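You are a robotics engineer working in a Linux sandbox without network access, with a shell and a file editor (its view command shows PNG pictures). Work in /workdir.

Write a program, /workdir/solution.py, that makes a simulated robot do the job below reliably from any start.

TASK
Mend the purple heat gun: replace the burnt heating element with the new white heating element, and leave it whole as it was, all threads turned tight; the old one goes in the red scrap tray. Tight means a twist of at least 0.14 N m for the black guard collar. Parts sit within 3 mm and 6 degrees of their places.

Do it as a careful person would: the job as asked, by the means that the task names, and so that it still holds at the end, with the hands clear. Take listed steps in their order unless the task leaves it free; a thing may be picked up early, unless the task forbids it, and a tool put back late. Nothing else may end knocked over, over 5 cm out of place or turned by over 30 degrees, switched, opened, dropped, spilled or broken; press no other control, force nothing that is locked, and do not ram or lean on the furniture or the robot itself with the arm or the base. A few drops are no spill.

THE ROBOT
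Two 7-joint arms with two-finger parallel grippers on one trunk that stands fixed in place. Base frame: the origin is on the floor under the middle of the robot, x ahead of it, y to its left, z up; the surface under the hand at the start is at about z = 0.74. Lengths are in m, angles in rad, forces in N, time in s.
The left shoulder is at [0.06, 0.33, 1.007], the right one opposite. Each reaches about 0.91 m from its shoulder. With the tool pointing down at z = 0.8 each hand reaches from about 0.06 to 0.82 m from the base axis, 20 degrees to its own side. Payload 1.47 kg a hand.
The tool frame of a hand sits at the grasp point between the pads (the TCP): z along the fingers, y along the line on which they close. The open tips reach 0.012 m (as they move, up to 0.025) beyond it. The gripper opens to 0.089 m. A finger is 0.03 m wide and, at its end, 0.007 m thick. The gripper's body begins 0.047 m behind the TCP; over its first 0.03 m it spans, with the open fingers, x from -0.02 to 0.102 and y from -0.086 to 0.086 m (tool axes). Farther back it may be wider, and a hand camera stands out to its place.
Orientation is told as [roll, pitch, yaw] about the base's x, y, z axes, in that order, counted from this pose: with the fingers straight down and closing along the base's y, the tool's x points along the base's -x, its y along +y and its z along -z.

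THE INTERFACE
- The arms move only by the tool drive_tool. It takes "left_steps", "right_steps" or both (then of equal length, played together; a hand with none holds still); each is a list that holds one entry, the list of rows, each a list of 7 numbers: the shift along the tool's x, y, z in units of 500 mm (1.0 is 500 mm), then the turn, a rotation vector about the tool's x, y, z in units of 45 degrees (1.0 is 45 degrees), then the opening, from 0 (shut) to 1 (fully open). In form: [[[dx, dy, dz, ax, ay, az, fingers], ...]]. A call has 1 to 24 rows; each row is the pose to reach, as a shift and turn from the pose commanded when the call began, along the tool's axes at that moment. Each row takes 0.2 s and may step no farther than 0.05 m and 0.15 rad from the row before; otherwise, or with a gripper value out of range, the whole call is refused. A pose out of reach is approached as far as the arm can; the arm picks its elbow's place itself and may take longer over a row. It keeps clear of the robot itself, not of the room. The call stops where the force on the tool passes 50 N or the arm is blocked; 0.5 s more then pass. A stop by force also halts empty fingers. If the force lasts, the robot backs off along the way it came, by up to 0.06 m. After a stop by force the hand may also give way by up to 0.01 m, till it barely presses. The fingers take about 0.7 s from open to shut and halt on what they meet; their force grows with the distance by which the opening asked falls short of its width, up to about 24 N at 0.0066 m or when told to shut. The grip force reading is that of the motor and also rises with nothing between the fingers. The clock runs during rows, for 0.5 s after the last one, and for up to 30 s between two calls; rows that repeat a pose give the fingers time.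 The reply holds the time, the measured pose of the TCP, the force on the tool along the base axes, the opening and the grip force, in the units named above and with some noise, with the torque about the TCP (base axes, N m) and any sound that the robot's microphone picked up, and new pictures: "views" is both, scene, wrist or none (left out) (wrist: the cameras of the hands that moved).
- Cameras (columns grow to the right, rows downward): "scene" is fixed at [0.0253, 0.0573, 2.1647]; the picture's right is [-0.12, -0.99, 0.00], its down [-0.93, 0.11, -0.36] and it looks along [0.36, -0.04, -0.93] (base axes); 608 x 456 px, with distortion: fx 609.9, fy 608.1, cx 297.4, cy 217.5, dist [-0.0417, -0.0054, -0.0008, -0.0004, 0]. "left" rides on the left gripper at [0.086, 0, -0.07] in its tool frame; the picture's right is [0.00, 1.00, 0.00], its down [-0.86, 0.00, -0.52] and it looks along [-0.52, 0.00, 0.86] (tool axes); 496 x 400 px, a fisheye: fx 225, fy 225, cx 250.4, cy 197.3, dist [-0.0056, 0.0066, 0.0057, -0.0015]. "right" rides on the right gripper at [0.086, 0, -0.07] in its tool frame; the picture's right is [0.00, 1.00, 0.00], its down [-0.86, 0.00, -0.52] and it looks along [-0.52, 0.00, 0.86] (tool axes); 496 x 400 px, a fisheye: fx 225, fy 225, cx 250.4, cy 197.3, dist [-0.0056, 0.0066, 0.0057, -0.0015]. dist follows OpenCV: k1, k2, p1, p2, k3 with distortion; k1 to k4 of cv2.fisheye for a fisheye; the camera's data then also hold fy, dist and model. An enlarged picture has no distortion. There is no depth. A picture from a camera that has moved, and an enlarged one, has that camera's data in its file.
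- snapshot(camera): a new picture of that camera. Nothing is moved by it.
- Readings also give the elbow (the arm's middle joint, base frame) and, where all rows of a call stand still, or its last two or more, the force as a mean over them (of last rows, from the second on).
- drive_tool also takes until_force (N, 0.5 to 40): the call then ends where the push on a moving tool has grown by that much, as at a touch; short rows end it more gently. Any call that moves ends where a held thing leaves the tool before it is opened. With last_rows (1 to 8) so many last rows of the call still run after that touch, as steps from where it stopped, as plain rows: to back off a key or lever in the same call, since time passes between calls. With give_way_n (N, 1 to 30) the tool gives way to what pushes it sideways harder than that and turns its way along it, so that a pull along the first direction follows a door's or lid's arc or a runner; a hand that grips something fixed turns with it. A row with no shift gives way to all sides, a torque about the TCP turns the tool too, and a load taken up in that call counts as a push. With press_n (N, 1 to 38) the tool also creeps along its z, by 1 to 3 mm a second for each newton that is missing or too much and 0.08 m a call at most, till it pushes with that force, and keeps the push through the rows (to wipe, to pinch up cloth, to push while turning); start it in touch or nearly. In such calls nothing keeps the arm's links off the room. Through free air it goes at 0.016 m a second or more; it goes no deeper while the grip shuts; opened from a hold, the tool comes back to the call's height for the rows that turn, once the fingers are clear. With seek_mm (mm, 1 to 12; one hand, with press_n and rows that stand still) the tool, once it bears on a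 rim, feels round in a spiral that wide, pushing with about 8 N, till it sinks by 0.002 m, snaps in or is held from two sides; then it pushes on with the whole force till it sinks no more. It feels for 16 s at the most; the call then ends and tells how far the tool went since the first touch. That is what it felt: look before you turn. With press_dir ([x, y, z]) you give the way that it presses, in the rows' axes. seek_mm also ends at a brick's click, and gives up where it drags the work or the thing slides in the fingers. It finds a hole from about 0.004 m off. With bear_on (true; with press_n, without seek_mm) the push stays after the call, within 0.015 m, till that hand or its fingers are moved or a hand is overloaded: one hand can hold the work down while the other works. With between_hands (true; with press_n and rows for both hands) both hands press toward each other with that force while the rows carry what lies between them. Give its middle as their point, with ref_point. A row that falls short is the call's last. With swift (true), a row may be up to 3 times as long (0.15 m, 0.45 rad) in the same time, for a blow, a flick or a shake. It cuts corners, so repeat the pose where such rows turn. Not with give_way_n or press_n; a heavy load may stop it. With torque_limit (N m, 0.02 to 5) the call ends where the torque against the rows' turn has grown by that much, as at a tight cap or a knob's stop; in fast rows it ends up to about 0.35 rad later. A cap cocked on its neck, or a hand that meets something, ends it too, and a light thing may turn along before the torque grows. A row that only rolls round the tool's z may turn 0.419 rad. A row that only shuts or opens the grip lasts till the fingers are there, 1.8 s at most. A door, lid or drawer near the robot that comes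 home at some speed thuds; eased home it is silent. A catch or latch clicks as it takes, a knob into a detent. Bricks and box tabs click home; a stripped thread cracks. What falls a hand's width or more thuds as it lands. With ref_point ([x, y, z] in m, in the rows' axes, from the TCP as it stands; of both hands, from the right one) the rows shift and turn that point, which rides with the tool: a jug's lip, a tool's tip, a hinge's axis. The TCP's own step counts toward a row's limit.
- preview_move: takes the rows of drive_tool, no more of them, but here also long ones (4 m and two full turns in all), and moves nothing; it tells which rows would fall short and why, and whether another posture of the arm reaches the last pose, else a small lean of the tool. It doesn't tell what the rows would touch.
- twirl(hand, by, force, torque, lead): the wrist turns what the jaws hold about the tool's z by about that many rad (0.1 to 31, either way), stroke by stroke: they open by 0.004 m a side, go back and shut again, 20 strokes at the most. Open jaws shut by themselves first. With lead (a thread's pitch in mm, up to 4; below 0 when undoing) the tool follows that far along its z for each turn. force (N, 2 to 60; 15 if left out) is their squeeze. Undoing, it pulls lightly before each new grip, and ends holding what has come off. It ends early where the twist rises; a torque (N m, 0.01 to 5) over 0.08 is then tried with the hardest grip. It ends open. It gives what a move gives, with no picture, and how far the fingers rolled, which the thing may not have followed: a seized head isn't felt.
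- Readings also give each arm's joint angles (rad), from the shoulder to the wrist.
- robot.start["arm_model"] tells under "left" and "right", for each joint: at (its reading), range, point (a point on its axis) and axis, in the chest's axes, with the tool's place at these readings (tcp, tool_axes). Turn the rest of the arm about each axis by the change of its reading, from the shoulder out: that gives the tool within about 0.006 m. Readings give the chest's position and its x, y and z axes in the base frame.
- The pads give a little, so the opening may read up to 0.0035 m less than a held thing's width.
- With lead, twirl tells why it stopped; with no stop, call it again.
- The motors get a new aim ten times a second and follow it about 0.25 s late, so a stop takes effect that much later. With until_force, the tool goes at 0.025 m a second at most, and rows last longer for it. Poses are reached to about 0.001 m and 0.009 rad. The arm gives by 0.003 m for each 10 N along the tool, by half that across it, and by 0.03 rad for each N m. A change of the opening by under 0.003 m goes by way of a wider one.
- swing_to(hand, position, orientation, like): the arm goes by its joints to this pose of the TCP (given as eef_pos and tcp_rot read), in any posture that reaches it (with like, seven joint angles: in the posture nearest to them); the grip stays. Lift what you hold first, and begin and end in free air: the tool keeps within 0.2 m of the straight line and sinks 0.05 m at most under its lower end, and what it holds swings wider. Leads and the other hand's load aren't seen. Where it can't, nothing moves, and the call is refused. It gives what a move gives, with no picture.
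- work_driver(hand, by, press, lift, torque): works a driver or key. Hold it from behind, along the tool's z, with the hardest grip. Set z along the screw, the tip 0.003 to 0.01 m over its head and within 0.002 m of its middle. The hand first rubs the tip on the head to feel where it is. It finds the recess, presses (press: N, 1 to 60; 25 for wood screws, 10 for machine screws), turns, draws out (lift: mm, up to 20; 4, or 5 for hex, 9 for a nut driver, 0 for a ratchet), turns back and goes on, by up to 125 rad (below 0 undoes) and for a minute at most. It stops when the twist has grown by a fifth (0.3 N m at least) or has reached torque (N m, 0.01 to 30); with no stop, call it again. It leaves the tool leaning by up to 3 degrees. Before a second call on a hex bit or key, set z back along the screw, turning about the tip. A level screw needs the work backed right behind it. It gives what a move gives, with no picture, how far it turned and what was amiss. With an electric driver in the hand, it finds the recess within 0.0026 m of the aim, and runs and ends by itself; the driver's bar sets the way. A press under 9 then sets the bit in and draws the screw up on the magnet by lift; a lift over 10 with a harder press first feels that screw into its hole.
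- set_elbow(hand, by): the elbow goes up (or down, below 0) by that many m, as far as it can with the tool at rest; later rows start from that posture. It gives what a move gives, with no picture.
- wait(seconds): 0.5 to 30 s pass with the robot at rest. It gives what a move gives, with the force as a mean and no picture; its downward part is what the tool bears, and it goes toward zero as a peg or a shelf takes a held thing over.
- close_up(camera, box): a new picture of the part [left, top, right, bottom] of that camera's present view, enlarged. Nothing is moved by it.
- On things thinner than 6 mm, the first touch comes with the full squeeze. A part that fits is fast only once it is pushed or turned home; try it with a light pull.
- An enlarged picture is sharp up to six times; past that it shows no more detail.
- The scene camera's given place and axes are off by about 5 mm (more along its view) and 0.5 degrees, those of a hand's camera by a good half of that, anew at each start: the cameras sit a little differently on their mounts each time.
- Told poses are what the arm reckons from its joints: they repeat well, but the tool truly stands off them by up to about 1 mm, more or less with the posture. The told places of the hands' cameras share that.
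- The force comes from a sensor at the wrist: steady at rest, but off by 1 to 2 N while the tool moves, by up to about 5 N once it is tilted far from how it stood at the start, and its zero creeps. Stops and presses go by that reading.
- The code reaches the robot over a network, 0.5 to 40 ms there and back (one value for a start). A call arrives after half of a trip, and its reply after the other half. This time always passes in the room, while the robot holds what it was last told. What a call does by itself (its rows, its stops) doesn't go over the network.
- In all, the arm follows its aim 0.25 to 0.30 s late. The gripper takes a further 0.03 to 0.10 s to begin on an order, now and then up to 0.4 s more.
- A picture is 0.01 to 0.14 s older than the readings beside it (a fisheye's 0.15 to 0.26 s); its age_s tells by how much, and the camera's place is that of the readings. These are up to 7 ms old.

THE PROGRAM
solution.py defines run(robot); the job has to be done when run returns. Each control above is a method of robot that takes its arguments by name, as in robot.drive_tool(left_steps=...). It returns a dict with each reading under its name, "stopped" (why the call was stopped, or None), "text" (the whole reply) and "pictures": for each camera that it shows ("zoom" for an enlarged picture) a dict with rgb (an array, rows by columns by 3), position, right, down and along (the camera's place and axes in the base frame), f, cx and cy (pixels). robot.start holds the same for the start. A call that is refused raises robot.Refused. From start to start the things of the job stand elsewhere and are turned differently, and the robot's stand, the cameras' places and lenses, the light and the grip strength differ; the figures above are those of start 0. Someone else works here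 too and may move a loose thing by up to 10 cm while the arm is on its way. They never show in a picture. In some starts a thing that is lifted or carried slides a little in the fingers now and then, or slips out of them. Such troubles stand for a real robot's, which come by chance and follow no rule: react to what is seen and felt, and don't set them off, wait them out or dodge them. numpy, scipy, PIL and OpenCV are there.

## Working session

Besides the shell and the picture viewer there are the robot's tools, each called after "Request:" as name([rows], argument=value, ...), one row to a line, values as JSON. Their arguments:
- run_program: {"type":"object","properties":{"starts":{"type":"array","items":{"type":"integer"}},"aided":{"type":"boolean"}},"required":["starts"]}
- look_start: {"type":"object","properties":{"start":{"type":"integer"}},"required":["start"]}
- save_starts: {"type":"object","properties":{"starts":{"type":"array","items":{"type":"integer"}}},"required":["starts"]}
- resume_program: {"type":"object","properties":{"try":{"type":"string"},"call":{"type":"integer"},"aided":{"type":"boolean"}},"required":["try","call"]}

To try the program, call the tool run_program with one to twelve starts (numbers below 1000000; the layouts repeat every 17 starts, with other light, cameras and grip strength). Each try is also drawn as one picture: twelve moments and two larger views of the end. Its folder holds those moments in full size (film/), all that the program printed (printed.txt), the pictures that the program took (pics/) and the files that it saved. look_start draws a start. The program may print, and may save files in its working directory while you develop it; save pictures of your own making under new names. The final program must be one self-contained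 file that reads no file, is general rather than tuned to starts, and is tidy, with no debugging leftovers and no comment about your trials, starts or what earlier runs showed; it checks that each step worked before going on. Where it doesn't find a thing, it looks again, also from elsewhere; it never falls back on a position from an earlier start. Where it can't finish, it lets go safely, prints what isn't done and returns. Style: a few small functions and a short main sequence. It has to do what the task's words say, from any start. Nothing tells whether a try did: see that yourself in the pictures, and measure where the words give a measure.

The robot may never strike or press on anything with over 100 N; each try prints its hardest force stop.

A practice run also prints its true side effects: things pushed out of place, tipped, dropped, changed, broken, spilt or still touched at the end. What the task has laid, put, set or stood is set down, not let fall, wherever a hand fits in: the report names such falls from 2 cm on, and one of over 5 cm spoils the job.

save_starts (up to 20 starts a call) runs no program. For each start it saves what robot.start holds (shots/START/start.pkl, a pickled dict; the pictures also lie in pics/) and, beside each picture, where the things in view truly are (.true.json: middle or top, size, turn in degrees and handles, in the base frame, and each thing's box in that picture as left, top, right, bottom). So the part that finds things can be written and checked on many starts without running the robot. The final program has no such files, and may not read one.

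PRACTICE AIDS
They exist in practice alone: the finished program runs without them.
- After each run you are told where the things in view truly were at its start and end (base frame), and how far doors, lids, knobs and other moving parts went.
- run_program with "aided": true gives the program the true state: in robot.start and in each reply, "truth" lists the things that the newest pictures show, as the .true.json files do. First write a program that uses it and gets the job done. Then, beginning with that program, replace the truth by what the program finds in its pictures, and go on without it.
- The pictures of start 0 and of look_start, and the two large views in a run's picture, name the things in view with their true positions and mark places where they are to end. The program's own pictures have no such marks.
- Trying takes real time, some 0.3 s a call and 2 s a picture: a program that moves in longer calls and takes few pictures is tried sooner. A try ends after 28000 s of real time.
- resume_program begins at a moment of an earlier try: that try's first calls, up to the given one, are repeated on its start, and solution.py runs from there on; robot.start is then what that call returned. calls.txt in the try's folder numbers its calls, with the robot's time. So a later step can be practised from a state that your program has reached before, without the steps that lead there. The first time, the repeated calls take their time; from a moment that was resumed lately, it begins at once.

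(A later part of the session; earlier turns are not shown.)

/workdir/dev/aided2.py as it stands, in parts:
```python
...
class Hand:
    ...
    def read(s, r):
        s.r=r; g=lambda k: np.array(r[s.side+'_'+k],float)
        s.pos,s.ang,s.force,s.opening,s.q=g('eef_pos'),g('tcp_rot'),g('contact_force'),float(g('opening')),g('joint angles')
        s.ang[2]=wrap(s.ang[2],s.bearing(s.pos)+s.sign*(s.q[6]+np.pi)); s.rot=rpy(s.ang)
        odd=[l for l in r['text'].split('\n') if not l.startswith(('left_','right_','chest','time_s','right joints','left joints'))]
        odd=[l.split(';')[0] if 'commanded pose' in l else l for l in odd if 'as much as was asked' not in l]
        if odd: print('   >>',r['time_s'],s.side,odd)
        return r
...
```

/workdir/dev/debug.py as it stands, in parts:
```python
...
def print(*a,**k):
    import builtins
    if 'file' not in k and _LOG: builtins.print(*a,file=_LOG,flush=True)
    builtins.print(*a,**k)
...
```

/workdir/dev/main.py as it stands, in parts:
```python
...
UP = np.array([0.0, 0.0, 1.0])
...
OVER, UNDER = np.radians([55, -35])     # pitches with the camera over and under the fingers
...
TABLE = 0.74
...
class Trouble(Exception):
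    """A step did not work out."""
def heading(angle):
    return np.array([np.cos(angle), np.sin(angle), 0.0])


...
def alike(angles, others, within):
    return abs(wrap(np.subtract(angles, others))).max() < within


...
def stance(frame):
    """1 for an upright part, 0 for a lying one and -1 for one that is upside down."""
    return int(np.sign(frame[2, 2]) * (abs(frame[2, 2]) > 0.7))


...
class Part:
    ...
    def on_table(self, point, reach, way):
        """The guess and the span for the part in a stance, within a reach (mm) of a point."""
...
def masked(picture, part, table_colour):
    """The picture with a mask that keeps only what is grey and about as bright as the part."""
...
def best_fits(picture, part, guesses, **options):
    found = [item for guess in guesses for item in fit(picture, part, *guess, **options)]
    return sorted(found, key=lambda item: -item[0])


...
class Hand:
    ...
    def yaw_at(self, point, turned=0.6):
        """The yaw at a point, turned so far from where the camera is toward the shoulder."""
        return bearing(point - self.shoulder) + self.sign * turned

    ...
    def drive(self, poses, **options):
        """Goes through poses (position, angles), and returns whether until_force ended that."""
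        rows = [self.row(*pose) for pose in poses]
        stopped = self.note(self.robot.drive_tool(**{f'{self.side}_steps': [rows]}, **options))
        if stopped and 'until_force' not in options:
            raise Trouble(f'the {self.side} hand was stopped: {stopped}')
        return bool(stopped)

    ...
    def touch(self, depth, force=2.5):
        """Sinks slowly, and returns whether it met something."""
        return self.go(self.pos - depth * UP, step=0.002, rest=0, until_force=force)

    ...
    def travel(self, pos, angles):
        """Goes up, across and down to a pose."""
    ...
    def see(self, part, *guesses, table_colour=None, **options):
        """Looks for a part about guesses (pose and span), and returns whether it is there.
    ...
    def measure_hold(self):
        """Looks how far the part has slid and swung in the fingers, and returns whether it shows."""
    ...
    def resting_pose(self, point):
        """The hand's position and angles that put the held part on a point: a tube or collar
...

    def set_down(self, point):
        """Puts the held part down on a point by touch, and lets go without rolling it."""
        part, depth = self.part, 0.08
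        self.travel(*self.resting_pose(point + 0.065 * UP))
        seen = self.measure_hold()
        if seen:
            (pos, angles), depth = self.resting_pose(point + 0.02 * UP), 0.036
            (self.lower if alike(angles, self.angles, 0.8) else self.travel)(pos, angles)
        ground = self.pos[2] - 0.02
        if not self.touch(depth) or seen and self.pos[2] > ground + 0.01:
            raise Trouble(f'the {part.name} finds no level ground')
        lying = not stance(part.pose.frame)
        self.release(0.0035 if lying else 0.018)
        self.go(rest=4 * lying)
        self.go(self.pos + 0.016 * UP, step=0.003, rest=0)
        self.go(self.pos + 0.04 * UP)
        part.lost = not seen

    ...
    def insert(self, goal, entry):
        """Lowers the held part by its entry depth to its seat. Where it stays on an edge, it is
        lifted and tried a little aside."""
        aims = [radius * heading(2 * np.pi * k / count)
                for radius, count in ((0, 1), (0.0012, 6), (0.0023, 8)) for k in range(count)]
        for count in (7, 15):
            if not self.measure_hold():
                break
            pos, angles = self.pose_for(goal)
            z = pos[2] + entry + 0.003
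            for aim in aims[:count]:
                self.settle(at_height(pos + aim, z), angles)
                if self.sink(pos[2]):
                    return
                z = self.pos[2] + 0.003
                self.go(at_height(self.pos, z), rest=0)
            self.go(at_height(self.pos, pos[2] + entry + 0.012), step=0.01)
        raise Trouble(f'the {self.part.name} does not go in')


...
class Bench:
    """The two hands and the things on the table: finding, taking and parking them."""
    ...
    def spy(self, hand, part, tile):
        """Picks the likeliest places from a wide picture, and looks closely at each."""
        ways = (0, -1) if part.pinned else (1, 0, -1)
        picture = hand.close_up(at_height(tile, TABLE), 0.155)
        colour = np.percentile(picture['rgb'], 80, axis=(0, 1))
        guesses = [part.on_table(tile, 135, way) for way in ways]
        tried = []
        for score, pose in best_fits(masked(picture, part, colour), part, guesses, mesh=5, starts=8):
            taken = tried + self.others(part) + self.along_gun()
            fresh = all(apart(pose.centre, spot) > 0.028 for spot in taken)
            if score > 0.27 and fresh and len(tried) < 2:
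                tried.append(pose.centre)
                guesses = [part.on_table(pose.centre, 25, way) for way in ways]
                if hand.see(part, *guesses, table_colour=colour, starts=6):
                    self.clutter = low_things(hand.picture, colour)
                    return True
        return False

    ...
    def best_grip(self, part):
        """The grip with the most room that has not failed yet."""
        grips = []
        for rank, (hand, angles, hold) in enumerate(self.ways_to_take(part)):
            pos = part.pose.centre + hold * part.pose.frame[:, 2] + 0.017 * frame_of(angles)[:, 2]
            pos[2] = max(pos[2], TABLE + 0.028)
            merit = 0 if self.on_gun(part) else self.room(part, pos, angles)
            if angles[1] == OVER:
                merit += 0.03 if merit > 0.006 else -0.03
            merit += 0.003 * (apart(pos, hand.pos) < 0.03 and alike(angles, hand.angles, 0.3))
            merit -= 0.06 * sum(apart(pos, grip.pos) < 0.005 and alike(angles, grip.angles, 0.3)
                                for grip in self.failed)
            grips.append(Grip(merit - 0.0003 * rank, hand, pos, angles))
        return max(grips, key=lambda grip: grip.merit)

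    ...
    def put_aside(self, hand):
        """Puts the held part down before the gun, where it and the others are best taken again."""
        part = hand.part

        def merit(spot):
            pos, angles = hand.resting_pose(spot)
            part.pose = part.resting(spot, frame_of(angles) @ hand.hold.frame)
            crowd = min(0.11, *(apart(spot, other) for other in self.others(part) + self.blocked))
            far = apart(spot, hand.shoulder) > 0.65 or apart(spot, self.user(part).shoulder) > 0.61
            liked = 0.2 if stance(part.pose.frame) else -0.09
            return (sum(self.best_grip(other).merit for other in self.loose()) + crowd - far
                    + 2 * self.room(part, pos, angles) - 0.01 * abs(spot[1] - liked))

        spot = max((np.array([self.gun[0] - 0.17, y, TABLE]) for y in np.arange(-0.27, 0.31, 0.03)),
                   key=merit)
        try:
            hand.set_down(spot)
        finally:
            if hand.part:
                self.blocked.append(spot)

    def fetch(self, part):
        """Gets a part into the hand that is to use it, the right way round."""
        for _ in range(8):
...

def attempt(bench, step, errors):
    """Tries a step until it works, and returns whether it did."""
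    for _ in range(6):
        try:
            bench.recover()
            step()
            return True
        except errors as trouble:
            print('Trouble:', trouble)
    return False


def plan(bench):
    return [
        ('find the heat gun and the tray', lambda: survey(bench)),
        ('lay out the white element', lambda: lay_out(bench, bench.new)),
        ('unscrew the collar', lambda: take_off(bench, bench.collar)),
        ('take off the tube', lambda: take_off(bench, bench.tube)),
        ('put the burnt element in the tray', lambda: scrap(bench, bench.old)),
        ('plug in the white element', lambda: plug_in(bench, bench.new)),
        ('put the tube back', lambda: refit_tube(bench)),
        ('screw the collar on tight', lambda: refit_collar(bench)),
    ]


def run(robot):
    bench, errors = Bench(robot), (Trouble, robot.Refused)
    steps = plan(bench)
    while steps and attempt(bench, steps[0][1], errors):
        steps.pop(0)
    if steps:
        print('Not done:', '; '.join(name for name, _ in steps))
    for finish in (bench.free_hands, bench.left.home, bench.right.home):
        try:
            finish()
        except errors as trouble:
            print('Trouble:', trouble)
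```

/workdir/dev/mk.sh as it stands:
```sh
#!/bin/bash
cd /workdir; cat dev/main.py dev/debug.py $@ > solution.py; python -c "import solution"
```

```bash
cd /workdir && sed -n '/== step 6/,$p' runs/029_start14/log.txt | cut -c1-190 | grep -v travel
```

```text
== step 6 put the tube back call 210 t 445.3
034 t455 l white  0.86 [0.5935, 0.1199, 0.8895] d[-1.5 -0.1  0. ] [-0.  0.  0.] err [-0.5 -0.1 -0.5] tilt 0 yaw 91.0 | 1s sight<put_on<refit_tube
035 t469 l tube 1.68 [0.4245, 0.0596, 0.7726] d[-0.4 -0.4 -2.4] [-0.  0.  0.] err [-0.5  0.6 -0.4] tilt 0 yaw -92.0 | 1s confirm<close_in<pick<fetch<put_on<refit_tube
   grasp l tube [0.4245, 0.0596, 0.7896] [ 0.    0.   -0.03] open 0.0328 load -0.3 room 0.0200 clutter 9
036 t480 l tube 1.48 [0.5939, 0.1209, 0.9944] d[ 0.8  0.2 14.4] [-0.   0.1  1.8] err [-0.1 -0.1  0.4] tilt 0 yaw -77.0 | 1s measure_hold<insert<put_on<refit_tube
037 t480 l tube 1.54 [0.5935, 0.1207, 0.9949] d[-0.4 -0.1  0.5] [-0.  0.  0.] err [ 0.5 -0.3 -0.1] tilt 0 yaw -77.0 | 1s measure_hold<insert<put_on<refit_tube
   aim [0.5934, 0.1195, 0.9152] [0.001 0.001 0.221]
   touch True l [0.5952, 0.1182, 0.9197] open 0.0328 sink<insert<put_on<refit_tube
   >> 497.6 left ['heard: pop'] drive<rub<sink<insert<put_on<refit_tube
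   touch True l [0.5948, 0.119, 0.9195] open 0.0328 sink<insert<put_on<refit_tube
   touch True l [0.5948, 0.1193, 0.9158] open 0.0328 sink<insert<put_on<refit_tube
038 t514 l tube 1.52 [0.5945, 0.1198, 0.8987] d[ 1.1 -0.1 -0.3] [-0.  0.  0.] err [-0.5 -0.2 -0.3] tilt 0 yaw -77.0 | 1s sight<refit_tube
TROUBLE ('the element has come loose',) refit_tube call 249
Trouble: the element has come loose
== step 6 put the tube back call 252 t 517.5
039 t521 l tube 1.57 [0.5939, 0.1194, 0.8991] d[-0.6 -0.4  0.4] [-0.1  0.7  0. ] err [-1.1 -0.6  0.1] tilt 0 yaw -77.0 | 1s confirm<close_in<pick<take_off<refit_tube
   grasp l tube [0.5939, 0.1194, 0.9161] [ 0.   -0.    0.23] open 0.0328 load -0.5 room -0.0215 clutter 9
040 t540 l tube 1.58 [0.426, 0.0612, 0.8375] d[ 0.8  0.8 14.1] [ 0.  -0.5  0. ] err [-0.   0.2  0.5] tilt 1 yaw -79.0 | 1s measure_hold<set_down<put_aside<take_off<refit_tube
041 t540 l tube 1.70 [0.4259, 0.0611, 0.8377] d[-0.  -0.1  0.2] [-0. -0. -0.] err [-0.1  0.1 -0.3] tilt 1 yaw -79.0 | 1s measure_hold<set_down<put_aside<take_off<refit_tube
   touch True l [0.4237, 0.0596, 0.7893] open 0.0328 set_down<put_aside<take_off<refit_tube
042 t591 r white  1.19 [0.5923, 0.1202, 0.8902] d[-1.2  0.3  0.7] [-0.2  0.2  0. ] err [-1.7  0.2  1.2] tilt 0 yaw 90.0 | 1s confirm<close_in<pick<fetch<plug_in<refit_tube
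   >> 597.8 right ['heard: snap'] drive<fingers<grasp<close_in<pick<fetch<plug_in<refi
   grasp r white element [0.5825, 0.1202, 0.9161] [ 0.   -0.61  0.  ] open 0.026 load -0.7 room -0.0224 clutter 9
   >> 599.7 right ['heard: pop'] drive<draw_off<close_in<pick<fetch<plug_in<refit_tub
043 t617 r white  1.12 [0.5927, 0.12, 0.936] d[ 0.1 -0.5 14.1] [  -0.1    0.5 -179.7] err [-1.3 -1.   1. ] tilt 0 yaw 90.0 | 2s measure_hold<plug_in<refit_tube
044 t617 r white  1.35 [0.5929, 0.12, 0.9355] d[ 0.2  0.  -0.5] [ 0.  -0.3  0.4] err [-1.1 -1.   0.5] tilt 0 yaw 90.0 | 1s measure_hold<plug_in<refit_tube
045 t627 r socket 1.77 [0.5918, 0.1195, 0.8708] d[-2.7 -0.3  0.8] [-0.   0.   0.3]  | 0s plug_in<refit_tube
046 t627 r white  1.13 [0.6191, 0.1186, 0.9434] d[-0.2  0.3 14. ] [   0.3   -0.3 -179.3] err [-1.9 -0.4  0.4] tilt 0 yaw 89.0 | 2s measure_hold<plug_in<refit_tube
047 t627 r white  1.28 [0.6193, 0.1186, 0.9433] d[ 0.3 -0.  -0. ] [-0.  -0.5 -0.8] err [-1.7 -0.4  0.3] tilt 0 yaw 89.0 | 1s measure_hold<plug_in<refit_tube
   aim [0.5812, 0.1202, 0.917] [-0.008 -0.62   0.013]
048 t632 r white  1.15 [0.592, 0.1198, 0.9205] d[ 0.1  0.1 14.2] [ -0.2  -0.3 179.8] err [-1.  -0.2  0.5] tilt 0 yaw 89.0 | 2s measure_hold<insert<plug_in<refit_tube
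049 t632 r white  1.34 [0.592, 0.1199, 0.9207] d[0.  0.1 0.2] [ 0.1  0.2 -0.3] err [-1.  -0.1  0.7] tilt 0 yaw 89.0 | 1s measure_hold<insert<plug_in<refit_tube
   aim [0.5813, 0.1198, 0.9167] [-0.003 -0.613  0.015]
   touch True r [0.5808, 0.1193, 0.9275] open 0.026 sink<insert<plug_in<refit_tube
   >> 644.1 right ['heard: snap'] drive<touch<sink<insert<plug_in<refit_tube
   touch True r [0.581, 0.1198, 0.9168] open 0.026 sink<insert<plug_in<refit_tube
   touch True r [0.5815, 0.1198, 0.9166] open 0.026 plug_in<refit_tube
050 t661 l white  0.82 [0.5937, 0.1194, 0.8895] d[-0.8 -0.5  0. ] [-0.  0.  0.] err [-0.3 -0.6 -0.5] tilt 0 yaw 91.0 | 1s sight<put_on<refit_tube
051 t675 l tube 1.70 [0.424, 0.0601, 0.7729] d[-0.3  0.2 -2.1] [-0.  0.  0.] err [-0.   0.1 -0.1] tilt 0 yaw -78.0 | 1s confirm<close_in<pick<fetch<put_on<refit_tube
   grasp l tube [0.424, 0.0601, 0.7899] [-0.   -0.   -0.04] open 0.0316 load -0.6 room 0.0200 clutter 9
052 t688 l tube 1.48 [0.5944, 0.1192, 0.9957] d[ 1.1 -0.1 14.3] [0.  0.2 2.3] err [ 0.4 -0.8 -0.3] tilt 0 yaw -63.0 | 2s measure_hold<insert<put_on<refit_tube
053 t688 l tube 1.60 [0.5943, 0.1194, 0.9954] d[-0.1  0.2 -0.3] [-0.   0.1 -0. ] err [ 0.3 -0.6  0.4] tilt 0 yaw -63.0 | 1s measure_hold<insert<put_on<refit_tube
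   aim [0.5929, 0.1187, 0.9154] [-0.003 -0.008  0.225]
   touch True l [0.5928, 0.1189, 0.9185] open 0.0316 sink<insert<put_on<refit_tube
   touch True l [0.5935, 0.1186, 0.9152] open 0.0316 sink<insert<put_on<refit_tube
054 t708 l tube 1.51 [0.5938, 0.1201, 0.899] d[ 0.1  0.7 -0. ] [-0.  0.  0.] err [-0.2  0.1 -0. ] tilt 0 yaw -63.0 | 1s sight<refit_tube
== step 7 screw the collar on tight call 358 t 712.9
055 t715 l tube 1.51 [0.5935, 0.1194, 0.899] d[-0.3 -0.6 -0. ] [-0.  0.  0.] err [-0.5 -0.6 -0. ] tilt 0 yaw -63.0 | 1s sight<put_on<refit_collar
056 t730 l collar 1.16 [0.4247, 0.2099, 0.7554] d[-0.  -0.4 -1.6] [-0.  0.  0.] err [-0.3 -0.1  0.4] tilt 0 yaw 87.0 | 1s confirm<close_in<pick<fetch<put_on<refit_collar
   grasp l collar [0.4247, 0.2099, 0.7754] [-0.    0.    0.29] open 0.0508 load -0.7 room 0.0200 clutter 9
057 t743 l collar 1.03 [0.5945, 0.1198, 0.991] d[ 0.   0.  14.1] [-0.1  0.6  0. ] err [-0.5 -0.2  1. ] tilt 0 yaw 84.0 | 2s measure_hold<insert<put_on<refit_collar
058 t743 l collar 0.94 [0.5944, 0.1198, 0.9916] d[-0.1  0.   0.7] [0. 0. 0.] err [-0.6 -0.2  0.6] tilt 0 yaw 84.0 | 1s measure_hold<insert<put_on<refit_collar
   aim [0.5926, 0.1187, 0.8955] [-0.001 -0.007  0.224]
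   touch True l [0.5927, 0.1189, 0.8969] open 0.0508 sink<insert<put_on<refit_collar
   >> 819.0 left ['fingers rolled: 12.165', 'strokes: 6', 'stopped: the twist at the wrist rose to the torque asked for'] twirl<refit_collar
059 t828 l tube 1.49 [0.5947, 0.1185, 0.8986] d[ 1.2 -0.9 -0.4] [-0.  0.  0.] err [-0.3 -0.5 -0.4] tilt 0 yaw -62.0 | 1s sight<refit_collar
060 t828 l collar 0.71 [0.5943, 0.1187, 0.8703] d[-0.4  0.2  0.3] [-0.  0.  0.] err [-0.7 -0.3  0.3] tilt 0 yaw 85.0 | 1s refit_collar
```

```bash
cd /workdir && python - <<'P'
s=open('dev/main.py').read()
def rep(a,b):
    global s
    assert s.count(a)==1,(s.count(a),a)
    s=s.replace(a,b)
rep('''        aims = [radius * heading(2 * np.pi * k / count)
                for radius, count in ((0, 1), (0.0012, 6), (0.0023, 8)) for k in range(count)]
        for count in (7, 15):
''','''        aims = [0.0005 * np.sqrt(k) * heading(2.4 * k) for k in range(22)]
        for count in (8, 22):
''')
open('dev/main.py','w').write(s)
P
dev/mk.sh
```

```text
(no output)
```

Request:
run_program(starts=[44,46,49,51,54,57], aided=true)

```text
start 44: the program ran to its end; ended at 624 s after 271 calls; force stops 0; side effects: none; picture: runs/030_start44/film.png
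truly, at the start (base frame, m): steel nozzle tube middle [0.595, 0.07, 0.899], turned -90.0 degrees; white heating element middle [0.392, 0.207, 0.753], turned -27.0 degrees; black guard collar middle [0.595, 0.07, 0.87], turned -90.0 degrees; burnt heating element middle [0.595, 0.07, 0.89], turned -90.0 degrees; red scrap tray top [0.585, -0.225, 0.744], turned -90.0 degrees; purple heat gun middle [0.595, 0.013, 0.81], turned -90.0 degrees; red scrap tray middle [0.585, -0.225, 0.757], turned -90.0 degrees; spares block middle [0.585, 0.28, 0.749], turned -90.0 degrees
truly, at the end (base frame, m): steel nozzle tube middle [0.594, 0.069, 0.899], turned -76.0 degrees; white heating element middle [0.594, 0.069, 0.89], turned 91.0 degrees; black guard collar middle [0.594, 0.069, 0.87], turned 83.0 degrees; burnt heating element middle [0.582, -0.222, 0.757], turned -180.0 degrees; red scrap tray top [0.585, -0.225, 0.744], turned -90.0 degrees

start 46: the program ran to its end; ended at 707 s after 317 calls; force stops 0; side effects: none; picture: runs/030_start46/film.png
truly, at the start (base frame, m): steel nozzle tube middle [0.545, -0.03, 0.899], turned -90.0 degrees; white heating element middle [0.537, 0.281, 0.753], turned -28.0 degrees; black guard collar middle [0.545, -0.03, 0.87], turned -90.0 degrees; burnt heating element middle [0.545, -0.03, 0.89], turned -90.0 degrees; red scrap tray top [0.535, -0.325, 0.744], turned -90.0 degrees; purple heat gun middle [0.545, -0.087, 0.81], turned -90.0 degrees; red scrap tray middle [0.535, -0.325, 0.757], turned -90.0 degrees; spares block middle [0.535, 0.18, 0.749], turned -90.0 degrees
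truly, at the end (base frame, m): steel nozzle tube middle [0.545, -0.031, 0.899], turned -97.0 degrees; white heating element middle [0.546, -0.031, 0.89], turned 89.0 degrees; black guard collar middle [0.546, -0.031, 0.87], turned -127.0 degrees; burnt heating element middle [0.537, -0.321, 0.757], turned -180.0 degrees; red scrap tray top [0.535, -0.325, 0.744], turned -90.0 degrees; red scrap tray middle [0.535, -0.325, 0.757], turned -90.0 degrees

start 49: the program ran to its end; ended at 690 s after 299 calls; force stops 0; side effects: none; picture: runs/030_start49/film.png
truly, at the start (base frame, m): steel nozzle tube middle [0.545, 0.02, 0.899], turned -90.0 degrees; white heating element middle [0.423, 0.24, 0.753], turned -55.0 degrees; black guard collar middle [0.545, 0.02, 0.87], turned -90.0 degrees; burnt heating element middle [0.545, 0.02, 0.89], turned -90.0 degrees; red scrap tray top [0.535, -0.275, 0.744], turned -90.0 degrees; purple heat gun middle [0.545, -0.037, 0.81], turned -90.0 degrees; red scrap tray middle [0.535, -0.275, 0.757], turned -90.0 degrees; spares block middle [0.516, 0.239, 0.749], turned -61.0 degrees
truly, at the end (base frame, m): steel nozzle tube middle [0.545, 0.019, 0.899], turned -71.0 degrees; white heating element middle [0.545, 0.019, 0.89], turned -89.0 degrees; black guard collar middle [0.545, 0.019, 0.87], turned 86.0 degrees; burnt heating element middle [0.534, -0.269, 0.757], turned 180.0 degrees; red scrap tray top [0.535, -0.275, 0.744], turned -90.0 degrees; red scrap tray middle [0.535, -0.275, 0.757], turned -90.0 degrees; spares block middle [0.516, 0.239, 0.749], turned -61.0 degrees

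start 51: the program ran to its end; ended at 655 s after 285 calls; force stops 0; side effects: none; picture: runs/030_start51/film.png
truly, at the start (base frame, m): steel nozzle tube middle [0.595, -0.08, 0.899], turned -90.0 degrees; white heating element middle [0.503, -0.054, 0.753], turned -177.0 degrees; black guard collar middle [0.595, -0.08, 0.87], turned -90.0 degrees; burnt heating element middle [0.595, -0.08, 0.89], turned -90.0 degrees; red scrap tray top [0.585, -0.375, 0.744], turned -90.0 degrees; red scrap tray middle [0.585, -0.375, 0.757], turned -90.0 degrees; purple heat gun middle [0.595, -0.137, 0.81], turned -90.0 degrees; spares block middle [0.585, 0.13, 0.749], turned -90.0 degrees
truly, at the end (base frame, m): steel nozzle tube middle [0.595, -0.081, 0.899], turned -104.0 degrees; white heating element middle [0.595, -0.081, 0.89], turned 90.0 degrees; black guard collar middle [0.595, -0.081, 0.87], turned -118.0 degrees; burnt heating element middle [0.582, -0.373, 0.757], turned 180.0 degrees; red scrap tray top [0.585, -0.375, 0.744], turned -90.0 degrees; red scrap tray middle [0.585, -0.375, 0.757], turned -90.0 degrees

start 54: the program ran to its end; ended at 700 s after 306 calls; force stops 0; side effects: none; picture: runs/030_start54/film.png
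truly, at the start (base frame, m): steel nozzle tube middle [0.645, 0.07, 0.899], turned -90.0 degrees; white heating element middle [0.53, 0.375, 0.753], turned 3.0 degrees; black guard collar middle [0.645, 0.07, 0.87], turned -90.0 degrees; red scrap tray top [0.635, -0.225, 0.744], turned -90.0 degrees; spares block middle [0.635, 0.28, 0.749], turned -90.0 degrees; purple heat gun middle [0.645, 0.013, 0.81], turned -90.0 degrees
truly, at the end (base frame, m): steel nozzle tube middle [0.645, 0.069, 0.899], turned -90.0 degrees; white heating element middle [0.645, 0.069, 0.89], turned 90.0 degrees; black guard collar middle [0.645, 0.069, 0.87], turned 82.0 degrees; burnt heating element middle [0.637, -0.218, 0.757], turned -180.0 degrees; red scrap tray top [0.635, -0.225, 0.744], turned -90.0 degrees

start 57: the program ran to its end; ended at 786 s after 345 calls; force stops 0; side effects: none; picture: runs/030_start57/film.png
truly, at the start (base frame, m): steel nozzle tube middle [0.545, -0.03, 0.899], turned -90.0 degrees; white heating element middle [0.552, 0.113, 0.753], turned 106.0 degrees; black guard collar middle [0.545, -0.03, 0.87], turned -90.0 degrees; burnt heating element middle [0.545, -0.03, 0.89], turned -90.0 degrees; red scrap tray top [0.535, -0.325, 0.744], turned -90.0 degrees; purple heat gun middle [0.545, -0.087, 0.81], turned -90.0 degrees; red scrap tray middle [0.535, -0.325, 0.757], turned -90.0 degrees; spares block middle [0.535, 0.18, 0.749], turned -90.0 degrees
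truly, at the end (base frame, m): steel nozzle tube middle [0.546, -0.031, 0.899], turned -112.0 degrees; white heating element middle [0.546, -0.031, 0.89], turned 90.0 degrees; black guard collar middle [0.546, -0.031, 0.87], turned -131.0 degrees; burnt heating element middle [0.538, -0.321, 0.757], turned 180.0 degrees; red scrap tray top [0.535, -0.325, 0.744], turned -90.0 degrees; red scrap tray middle [0.535, -0.325, 0.757], turned -90.0 degrees
TROUBLE ('something is in the way of the left hand',) lower<grasp<close_in<pick<lay_out call 63
Trouble: something is in the way of the left hand
TROUBLE ('the white element slipped out of the fingers',) lose<drive<rise<travel<plug_in call 203
Trouble: the white element slipped out of the fingers
TROUBLE ('something is in the way of the right hand',) lower<grasp<close_in<pick<fetch<plug_in call 225
Trouble: something is in the way of the right hand
```

```bash
cd /workdir; cp dev/main.py dev/main_v7.py; sed -n '/== step 1/,/== step 2/p' runs/030_start57/log.txt | cut -c1-200; sed -n '/== step 5/,/== step 6/p' runs/030_start57/log.txt | cut -c1-200
```

```text
== step 1 lay out the white element call 50 t 69.3
   travel l [0.426 0.07  1.025] [ 0.    0.   -0.02] 34s [ 0.3 -0.1  0.3  2.   0.   1.3 -2.6] search<lay_out
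014 t77 l white  0.62 [0.5536, 0.1104, 0.7511] d[127.1  40.4  -3.9] [-164.    -0.1    0. ] err [ 1.6 -2.6 -1.9] tilt 90 yaw 106.0 | 4s spy<search<lay_out
015 t77 l white  1.15 [0.5515, 0.1106, 0.754] d[-2.1  0.2 -1. ] [-164.5   -0.5    0. ] err [-0.5 -2.4  1. ] tilt 90 yaw 106.0 | 3s spy<search<lay_out
   travel l [0.544 0.108 0.821] [0.   0.   0.27] 10s [ 0.2  0.4  0.2  2.  -0.1  0.8 -2.4] close_in<pick<lay_out
016 t96 l white  1.33 [0.5518, 0.1124, 0.7542] d[ 0.3  1.8 -0.8] [-164.4   -0.3   -0. ] err [-0.2 -0.6  1.2] tilt 90 yaw 106.0 | 3s confirm<close_in<pick<lay_out
TROUBLE ('something is in the way of the left hand',) lower<grasp<close_in<pick<lay_out call 63
   grasp l white element [0.5505, 0.112, 0.7712] [-0.   -0.    0.27] open 0.0368 load 0.2 room 0.0031 clutter 728
Trouble: something is in the way of the left hand
   travel l [0.552 0.112 1.025] [0.   0.   0.18] 1s [ 0.2  0.2  0.3  1.6 -0.1  1.3 -2.5] search<recover
017 t110 l white  0.81 [0.5515, 0.1112, 0.7526] d[-0.3 -1.1 -2.4] [-164.5   -0.2    0. ] err [-0.5 -1.8 -0.4] tilt 90 yaw 106.0 | 5s spy<search<recover
018 t110 l white  1.26 [0.5512, 0.1116, 0.7549] d[-0.3  0.4 -0.1] [-164.5   -0.8    0. ] err [-0.8 -1.4  1.9] tilt 90 yaw 106.0 | 3s spy<search<recover
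== step 1 lay out the white element call 69 t 110.2
   travel l [0.543 0.109 0.822] [0.   0.   0.27] 9s [ 0.2  0.4  0.3  2.  -0.1  0.8 -2.3] close_in<pick<lay_out
019 t128 l white  1.32 [0.5518, 0.1122, 0.754] d[ 0.6  0.5 -1. ] [-164.5   -0.2   -0.1] err [-0.2 -0.8  1. ] tilt 90 yaw 106.0 | 2s confirm<close_in<pick<lay_out
   grasp l white element [0.5441, 0.11, 0.771] [-0.    0.    0.27] open 0.0261 load -0.2 room 0.0065 clutter 510
   travel l [ 0.376 -0.081  0.835] [-0.   -0.   -1.57] 21s [ 0.8  0.3  0.1  2.  -0.   0.8  2.5] set_down<put_aside<lay_out
020 t158 l white  1.02 [0.3752, -0.0922, 0.8179] d[-0.8 -1.4 13.3] [   0.3   -0.5 -179.9] err [ 0.2 -1.2 -0.1] tilt 90 yaw 0.0 | 3s measure_hold<set_down<put_aside<lay_out
021 t158 l white  1.03 [0.3752, -0.0915, 0.8185] d[0.  0.6 0.7] [ 0.2 -0.3  5.2] err [ 0.2 -0.5  0.5] tilt 90 yaw 0.0 | 1s measure_hold<set_down<put_aside<lay_out
   touch True l [0.376, -0.0811, 0.7703] open 0.0255 set_down<put_aside<lay_out
== step 2 unscrew the collar call 94 t 177.9
== step 5 plug in the white element call 192 t 428.7
   travel r [ 0.376 -0.116  0.818] [ 0.    0.96 -1.57] 11s [-0.   0.1  0.2  2.7  1.4  0.9 -2.6] close_in<pick<fetch<plug_in
032 t441 r white  1.62 [0.3761, -0.0902, 0.7533] d[ 0.1  0.2 -1.7] [90.   0.2 11.1] err [ 1.1 -0.2  0.3] tilt 90 yaw 0.0 | 2s confirm<close_in<pick<fetch<plug_in
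   grasp r white element [0.3761, -0.1161, 0.768] [-0.01  0.96 -1.57] open 0.0255 load -1.9 room 0.0200 clutter 510
033 t450 r white  1.03 [0.3771, -0.0896, 0.7827] d[ 0.8  0.5 13.3] [  -0.1    1.  -168.8] err [ 1.1  0.4 -0.3] tilt 90 yaw 0.0 | 2s measure_hold<plug_in
034 t450 r white  1.12 [0.377, -0.0895, 0.7826] d[-0.   0.1 -0.1] [0.2 0.3 0.7] err [ 1.   0.5 -0.4] tilt 90 yaw 0.0 | 1s measure_hold<plug_in
   >> 454.9 right ['stopped in row 6 (right hand): the held thing left the tool'] drive<rise<travel<plug_in
TROUBLE ('the white element slipped out of the fingers',) lose<drive<rise<travel<plug_in call 203
   travel r [ 0.561 -0.033  0.97 ] [ 0.   -0.61 -0.21] 5s [-0.   0.   0.2  2.7  1.4  1.  -2.6] plug_in
Trouble: the white element slipped out of the fingers
   travel r [ 0.377 -0.09   1.025] [0.   0.   0.05] 4s [ 0.2 -0.3  0.4  2.2  0.1  1.3 -2.7] search<recover
035 t464 r white  0.59 [0.3671, -0.1105, 0.7516] d[ -9.6 -20.7  -3.4] [90.8  1.1 -0. ] err [ 1.1 -0.5 -1.4] tilt 90 yaw 1.0 | 4s spy<search<recover
036 t464 r white  1.20 [0.3671, -0.11, 0.7536] d[-0.   0.5 -1.4] [90.6  1.8  0. ] err [ 1.1 -0.   0.6] tilt 90 yaw 1.0 | 3s spy<search<recover
== step 5 plug in the white element call 209 t 463.7
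   travel r [ 0.367 -0.136  0.818] [ 0.    0.96 -1.56] 13s [-0.   0.   0.1  2.7  1.4  1.  -2.6] close_in<pick<fetch<plug_in
037 t484 r white  1.64 [0.3674, -0.1098, 0.7534] d[ 0.3  0.2 -1.6] [91.   0.3 40.3] err [1.4 0.2 0.4] tilt 90 yaw 1.0 | 3s confirm<close_in<pick<fetch<plug_in
   travel r [ 0.363 -0.122  0.82 ] [-0.28  0.    1.59] 20s [ 0.4 -0.2  0.3  2.8 -0.4  0.3  2.5] close_in<pick<fetch<plug_in
038 t507 r white  0.89 [0.3679, -0.1093, 0.7529] d[ 0.5  0.5 -2.1] [90.3 -0.1 50.4] err [ 1.9  0.7 -0.1] tilt 90 yaw 1.0 | 2s confirm<close_in<pick<fetch<plug_in
TROUBLE ('something is in the way of the right hand',) lower<grasp<close_in<pick<fetch<plug_in call 225
   grasp r white element [0.3633, -0.1214, 0.7692] [-0.28 -0.   -4.71] open 0.036 load -1.8 room 0.0200 clutter 0
Trouble: something is in the way of the right hand
   travel r [ 0.368 -0.109  1.025] [0.   0.   0.02] 8s [ 0.7 -0.3 -0.1  2.2 -0.   1.3 -2.5] search<recover
039 t528 r white  0.58 [0.3736, -0.1099, 0.7527] d[ 5.7 -0.6 -2.3] [89.6  2.3 -0. ] err [ 1.6  0.1 -0.3] tilt 90 yaw 1.0 | 4s spy<search<recover
040 t528 r white  1.16 [0.373, -0.1097, 0.754] d[-0.6  0.2 -1. ] [91.   0.5  0. ] err [1.  0.3 1. ] tilt 90 yaw 1.0 | 3s spy<search<recover
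== step 5 plug in the white element call 233 t 528.3
   travel r [ 0.373 -0.136  0.818] [ 0.    0.96 -1.55] 13s [ 0.6  0.1 -0.4  2.7  1.4  1.  -2.6] close_in<pick<fetch<plug_in
041 t550 r white  1.56 [0.3734, -0.1097, 0.7536] d[ 0.4  0.  -1.4] [91.   0.3 15.2] err [1.4 0.3 0.6] tilt 90 yaw 1.0 | 2s confirm<close_in<pick<fetch<plug_in
   grasp r white element [0.3738, -0.1356, 0.768] [-0.    0.96 -1.56] open 0.0255 load -1.7 room 0.0200 clutter 0
042 t559 r white  1.01 [0.3747, -0.109, 0.7823] d[ 1.   0.6 13.1] [  -0.4    1.1 -164.7] err [ 1.7 -0.  -0.7] tilt 90 yaw 1.0 | 2s measure_hold<plug_in
043 t559 r white  1.10 [0.3747, -0.109, 0.7824] d[0.1 0.1 0.1] [0.2 0.3 0.1] err [ 1.7  0.  -0.6] tilt 90 yaw 1.0 | 1s measure_hold<plug_in
   travel r [ 0.561 -0.034  0.97 ] [ 0.   -0.61 -0.27] 14s [ 0.7  0.2 -0.1  2.  -0.7  0.7 -1.7] plug_in
044 t573 r socket 1.79 [0.5463, -0.0307, 0.8701] d[-0.3 -0.7  0.1] [-0.   0.  -0.1]  | 0s plug_in
045 t573 r white  1.09 [0.5763, -0.0382, 0.9432] d[ 0.7 -1.  13.8] [   0.1    2.  -164.5] err [ 1.3 -0.2 -0.8] tilt 0 yaw 91.0 | 2s measure_hold<plug_in
046 t573 r white  1.17 [0.5768, -0.0382, 0.943] d[ 0.4 -0.1 -0.2] [-0.2 -0.4  1.4] err [ 1.8 -0.2 -1. ] tilt 0 yaw 91.0 | 1s measure_hold<plug_in
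   aim [0.5291, -0.026, 0.9157] [ 0.004 -0.659 -0.296]
047 t578 r white  1.16 [0.5451, -0.0297, 0.9195] d[-0.4  0.2 14.4] [  -0.1   -2.4 -163.2] err [ 1.1  0.3 -0.5] tilt 0 yaw 91.0 | 2s measure_hold<insert<plug_in
048 t578 r white  1.26 [0.545, -0.0296, 0.9195] d[-0.   0.1  0. ] [ 0.2  0.1 -1.3] err [ 1.   0.4 -0.5] tilt 0 yaw 91.0 | 1s measure_hold<insert<plug_in
   aim [0.5306, -0.0271, 0.916] [ 0.008 -0.615 -0.275]
   >> 586.9 right ['heard: snap'] drive<touch<sink<insert<plug_in
   touch True r [0.5311, -0.0269, 0.9157] open 0.0255 sink<insert<plug_in
   touch True r [0.5307, -0.0269, 0.9157] open 0.0255 plug_in
== step 6 put the tube back call 263 t 595.3
```

```bash
cd /workdir && python - <<'P'
s=open('dev/main.py').read()
def rep(a,b):
    global s
    assert s.count(a)==1,(s.count(a),a)
    s=s.replace(a,b)
rep("            pos[2] = max(pos[2], TABLE + 0.028)\n","            pos[2] = max(pos[2], TABLE + 0.028 + 0.013 * abs(angles[0]))\n")
a=s.index("    def set_down(self, point):"); b=s.index("        lying = not stance(part.pose.frame)\n")
s=s[:a]+'''    def set_down(self, point, by_eye=True):
        """Puts the held part down on a point by touch, and lets go without rolling it."""
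        part = self.part
        self.travel(*self.resting_pose(point + 0.065 * UP))
        seen = by_eye and self.measure_hold()
        pos, angles = self.resting_pose(point)
        if seen:
            move = self.lower if alike(angles, self.angles, 0.8) else self.travel
            move(pos + 0.02 * UP, angles)
        touched = self.touch(self.pos[2] - pos[2] + 0.018)
        if not touched or seen and self.pos[2] > pos[2] + 0.01:
            raise Trouble(f'the {part.name} finds no level ground')
'''+s[b:]
rep('''        try:
            hand.set_down(spot)
        finally:
            if hand.part:
                self.blocked.append(spot)
''','''        self.blocked.append(spot)
        hand.set_down(spot, by_eye=len(self.blocked) < 3)
        self.blocked.clear()
''')
a=s.index("def attempt(bench, step, errors):"); b=s.index("def plan(bench):")
s=s[:a]+'''def attempt(errors, *actions):
    """Tries some actions in turn until they all work, and returns whether they did."""
    for _ in range(6):
        try:
            for action in actions:
                action()
            return True
        except errors as trouble:
            print('Trouble:', trouble)
    return False


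'''+s[b:]
a=s.index("def run(robot):")
s=s[:a]+'''def run(robot):
    bench, errors = Bench(robot), (Trouble, robot.Refused)
    steps = plan(bench)
    while steps and attempt(errors, bench.recover, steps[0][1]):
        steps.pop(0)
    if steps:
        print('Not done:', '; '.join(name for name, _ in steps))
    attempt(errors, bench.free_hands, bench.left.home, bench.right.home)
'''
open('dev/main.py','w').write(s)
P
awk 'length>100{print NR": "$0}' dev/main.py; python -m pyflakes dev/main.py 2>&1 | head
```

```text
391:             if self.drive([(self.pos + s * shift, self.angles + s * turn) for s in shares], **options):
496:         axes = Rotation.from_rotvec(turn).apply([picture[key] for key in ('right', 'down', 'along')])
533:         """Looks how far the part has slid and swung in the fingers, and returns whether it shows."""
584:         """Rubs the held part round a small spiral under a light push, and returns whether it sank."""
708:         views = [(rim + 0.045 * UP, [0, 0, yaw]) for yaw in hand.yaw_at(rim, np.array([3.8, 2.2, 0.6]))
777:         for score, pose in best_fits(masked(picture, part, colour), part, guesses, mesh=5, starts=8):
792:         return hand.see(part, part.on_table(part.pose.centre, 12, stance(part.pose.frame)), starts=8)
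802:         posts = [(*self.gun[:2], 0.035, self.tube.seat + 0.035), (*self.tray[:2], 0.07, TABLE + 0.035)]
816:             return [(hand, [0, UNDER, yaw], way * part.hold) for yaw in (0, -0.6, 0.6, 1.2 * hand.sign)]
python3.13: No module named pyflakes
```

```bash
cd /workdir && python - <<'P'
s=open('dev/main.py').read()
def rep(a,b):
    global s
    assert s.count(a)==1,(s.count(a),a)
    s=s.replace(a,b)
rep('''        touched = self.touch(self.pos[2] - pos[2] + 0.018)
        if not touched or seen and self.pos[2] > pos[2] + 0.01:
''','''        if not self.touch(self.pos[2] - TABLE) or seen and self.pos[2] > pos[2] + 0.01:
''')
rep('''            if self.drive([(self.pos + s * shift, self.angles + s * turn) for s in shares], **options):
''','''            poses = [(self.pos + share * shift, self.angles + share * turn) for share in shares]
            if self.drive(poses, **options):
''')
rep('''        axes = Rotation.from_rotvec(turn).apply([picture[key] for key in ('right', 'down', 'along')])
        return dict(picture, position=picture['position'] + shift, axes=axes)
''','''        axes = [picture[key] for key in ('right', 'down', 'along')]
        return dict(picture, position=picture['position'] + shift,
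                    axes=Rotation.from_rotvec(turn).apply(axes))
''')
rep('"""Looks how far the part has slid and swung in the fingers, and returns whether it shows."""','"""Looks how far the part has slid and swung in the fingers, and tells if it shows."""')
rep('"""Rubs the held part round a small spiral under a light push, and returns whether it sank."""','"""Rubs the held part round a small spiral under a light push, and tells if it sank."""')
rep('''        views = [(rim + 0.045 * UP, [0, 0, yaw]) for yaw in hand.yaw_at(rim, np.array([3.8, 2.2, 0.6]))
''','''        views = [(rim + 0.045 * UP, [0, 0, yaw])
                 for yaw in hand.yaw_at(rim, np.array([3.8, 2.2, 0.6]))
''')
rep('''        tried = []
        for score, pose in best_fits(masked(picture, part, colour), part, guesses, mesh=5, starts=8):
''','''        picture, tried = masked(picture, part, colour), []
        for score, pose in best_fits(picture, part, guesses, mesh=5, starts=8):
''')
rep('''        return hand.see(part, part.on_table(part.pose.centre, 12, stance(part.pose.frame)), starts=8)
''','''        guess = part.on_table(part.pose.centre, 12, stance(part.pose.frame))
        return hand.see(part, guess, starts=8)
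''')
rep('''        posts = [(*self.gun[:2], 0.035, self.tube.seat + 0.035), (*self.tray[:2], 0.07, TABLE + 0.035)]
''','''        posts = [(*self.gun[:2], 0.035, self.tube.seat + 0.035),
                 (*self.tray[:2], 0.07, TABLE + 0.035)]
''')
rep('''            return [(hand, [0, UNDER, yaw], way * part.hold) for yaw in (0, -0.6, 0.6, 1.2 * hand.sign)]
''','''            return [(hand, [0, UNDER, yaw], way * part.hold)
                    for yaw in (0, -0.6, 0.6, 1.2 * hand.sign)]
''')
open('dev/main.py','w').write(s)
P
awk 'length>100{print NR": "$0}' dev/main.py; cp dev/main.py dev/main_v8.py; dev/mk.sh
```

```text
(no output)
```

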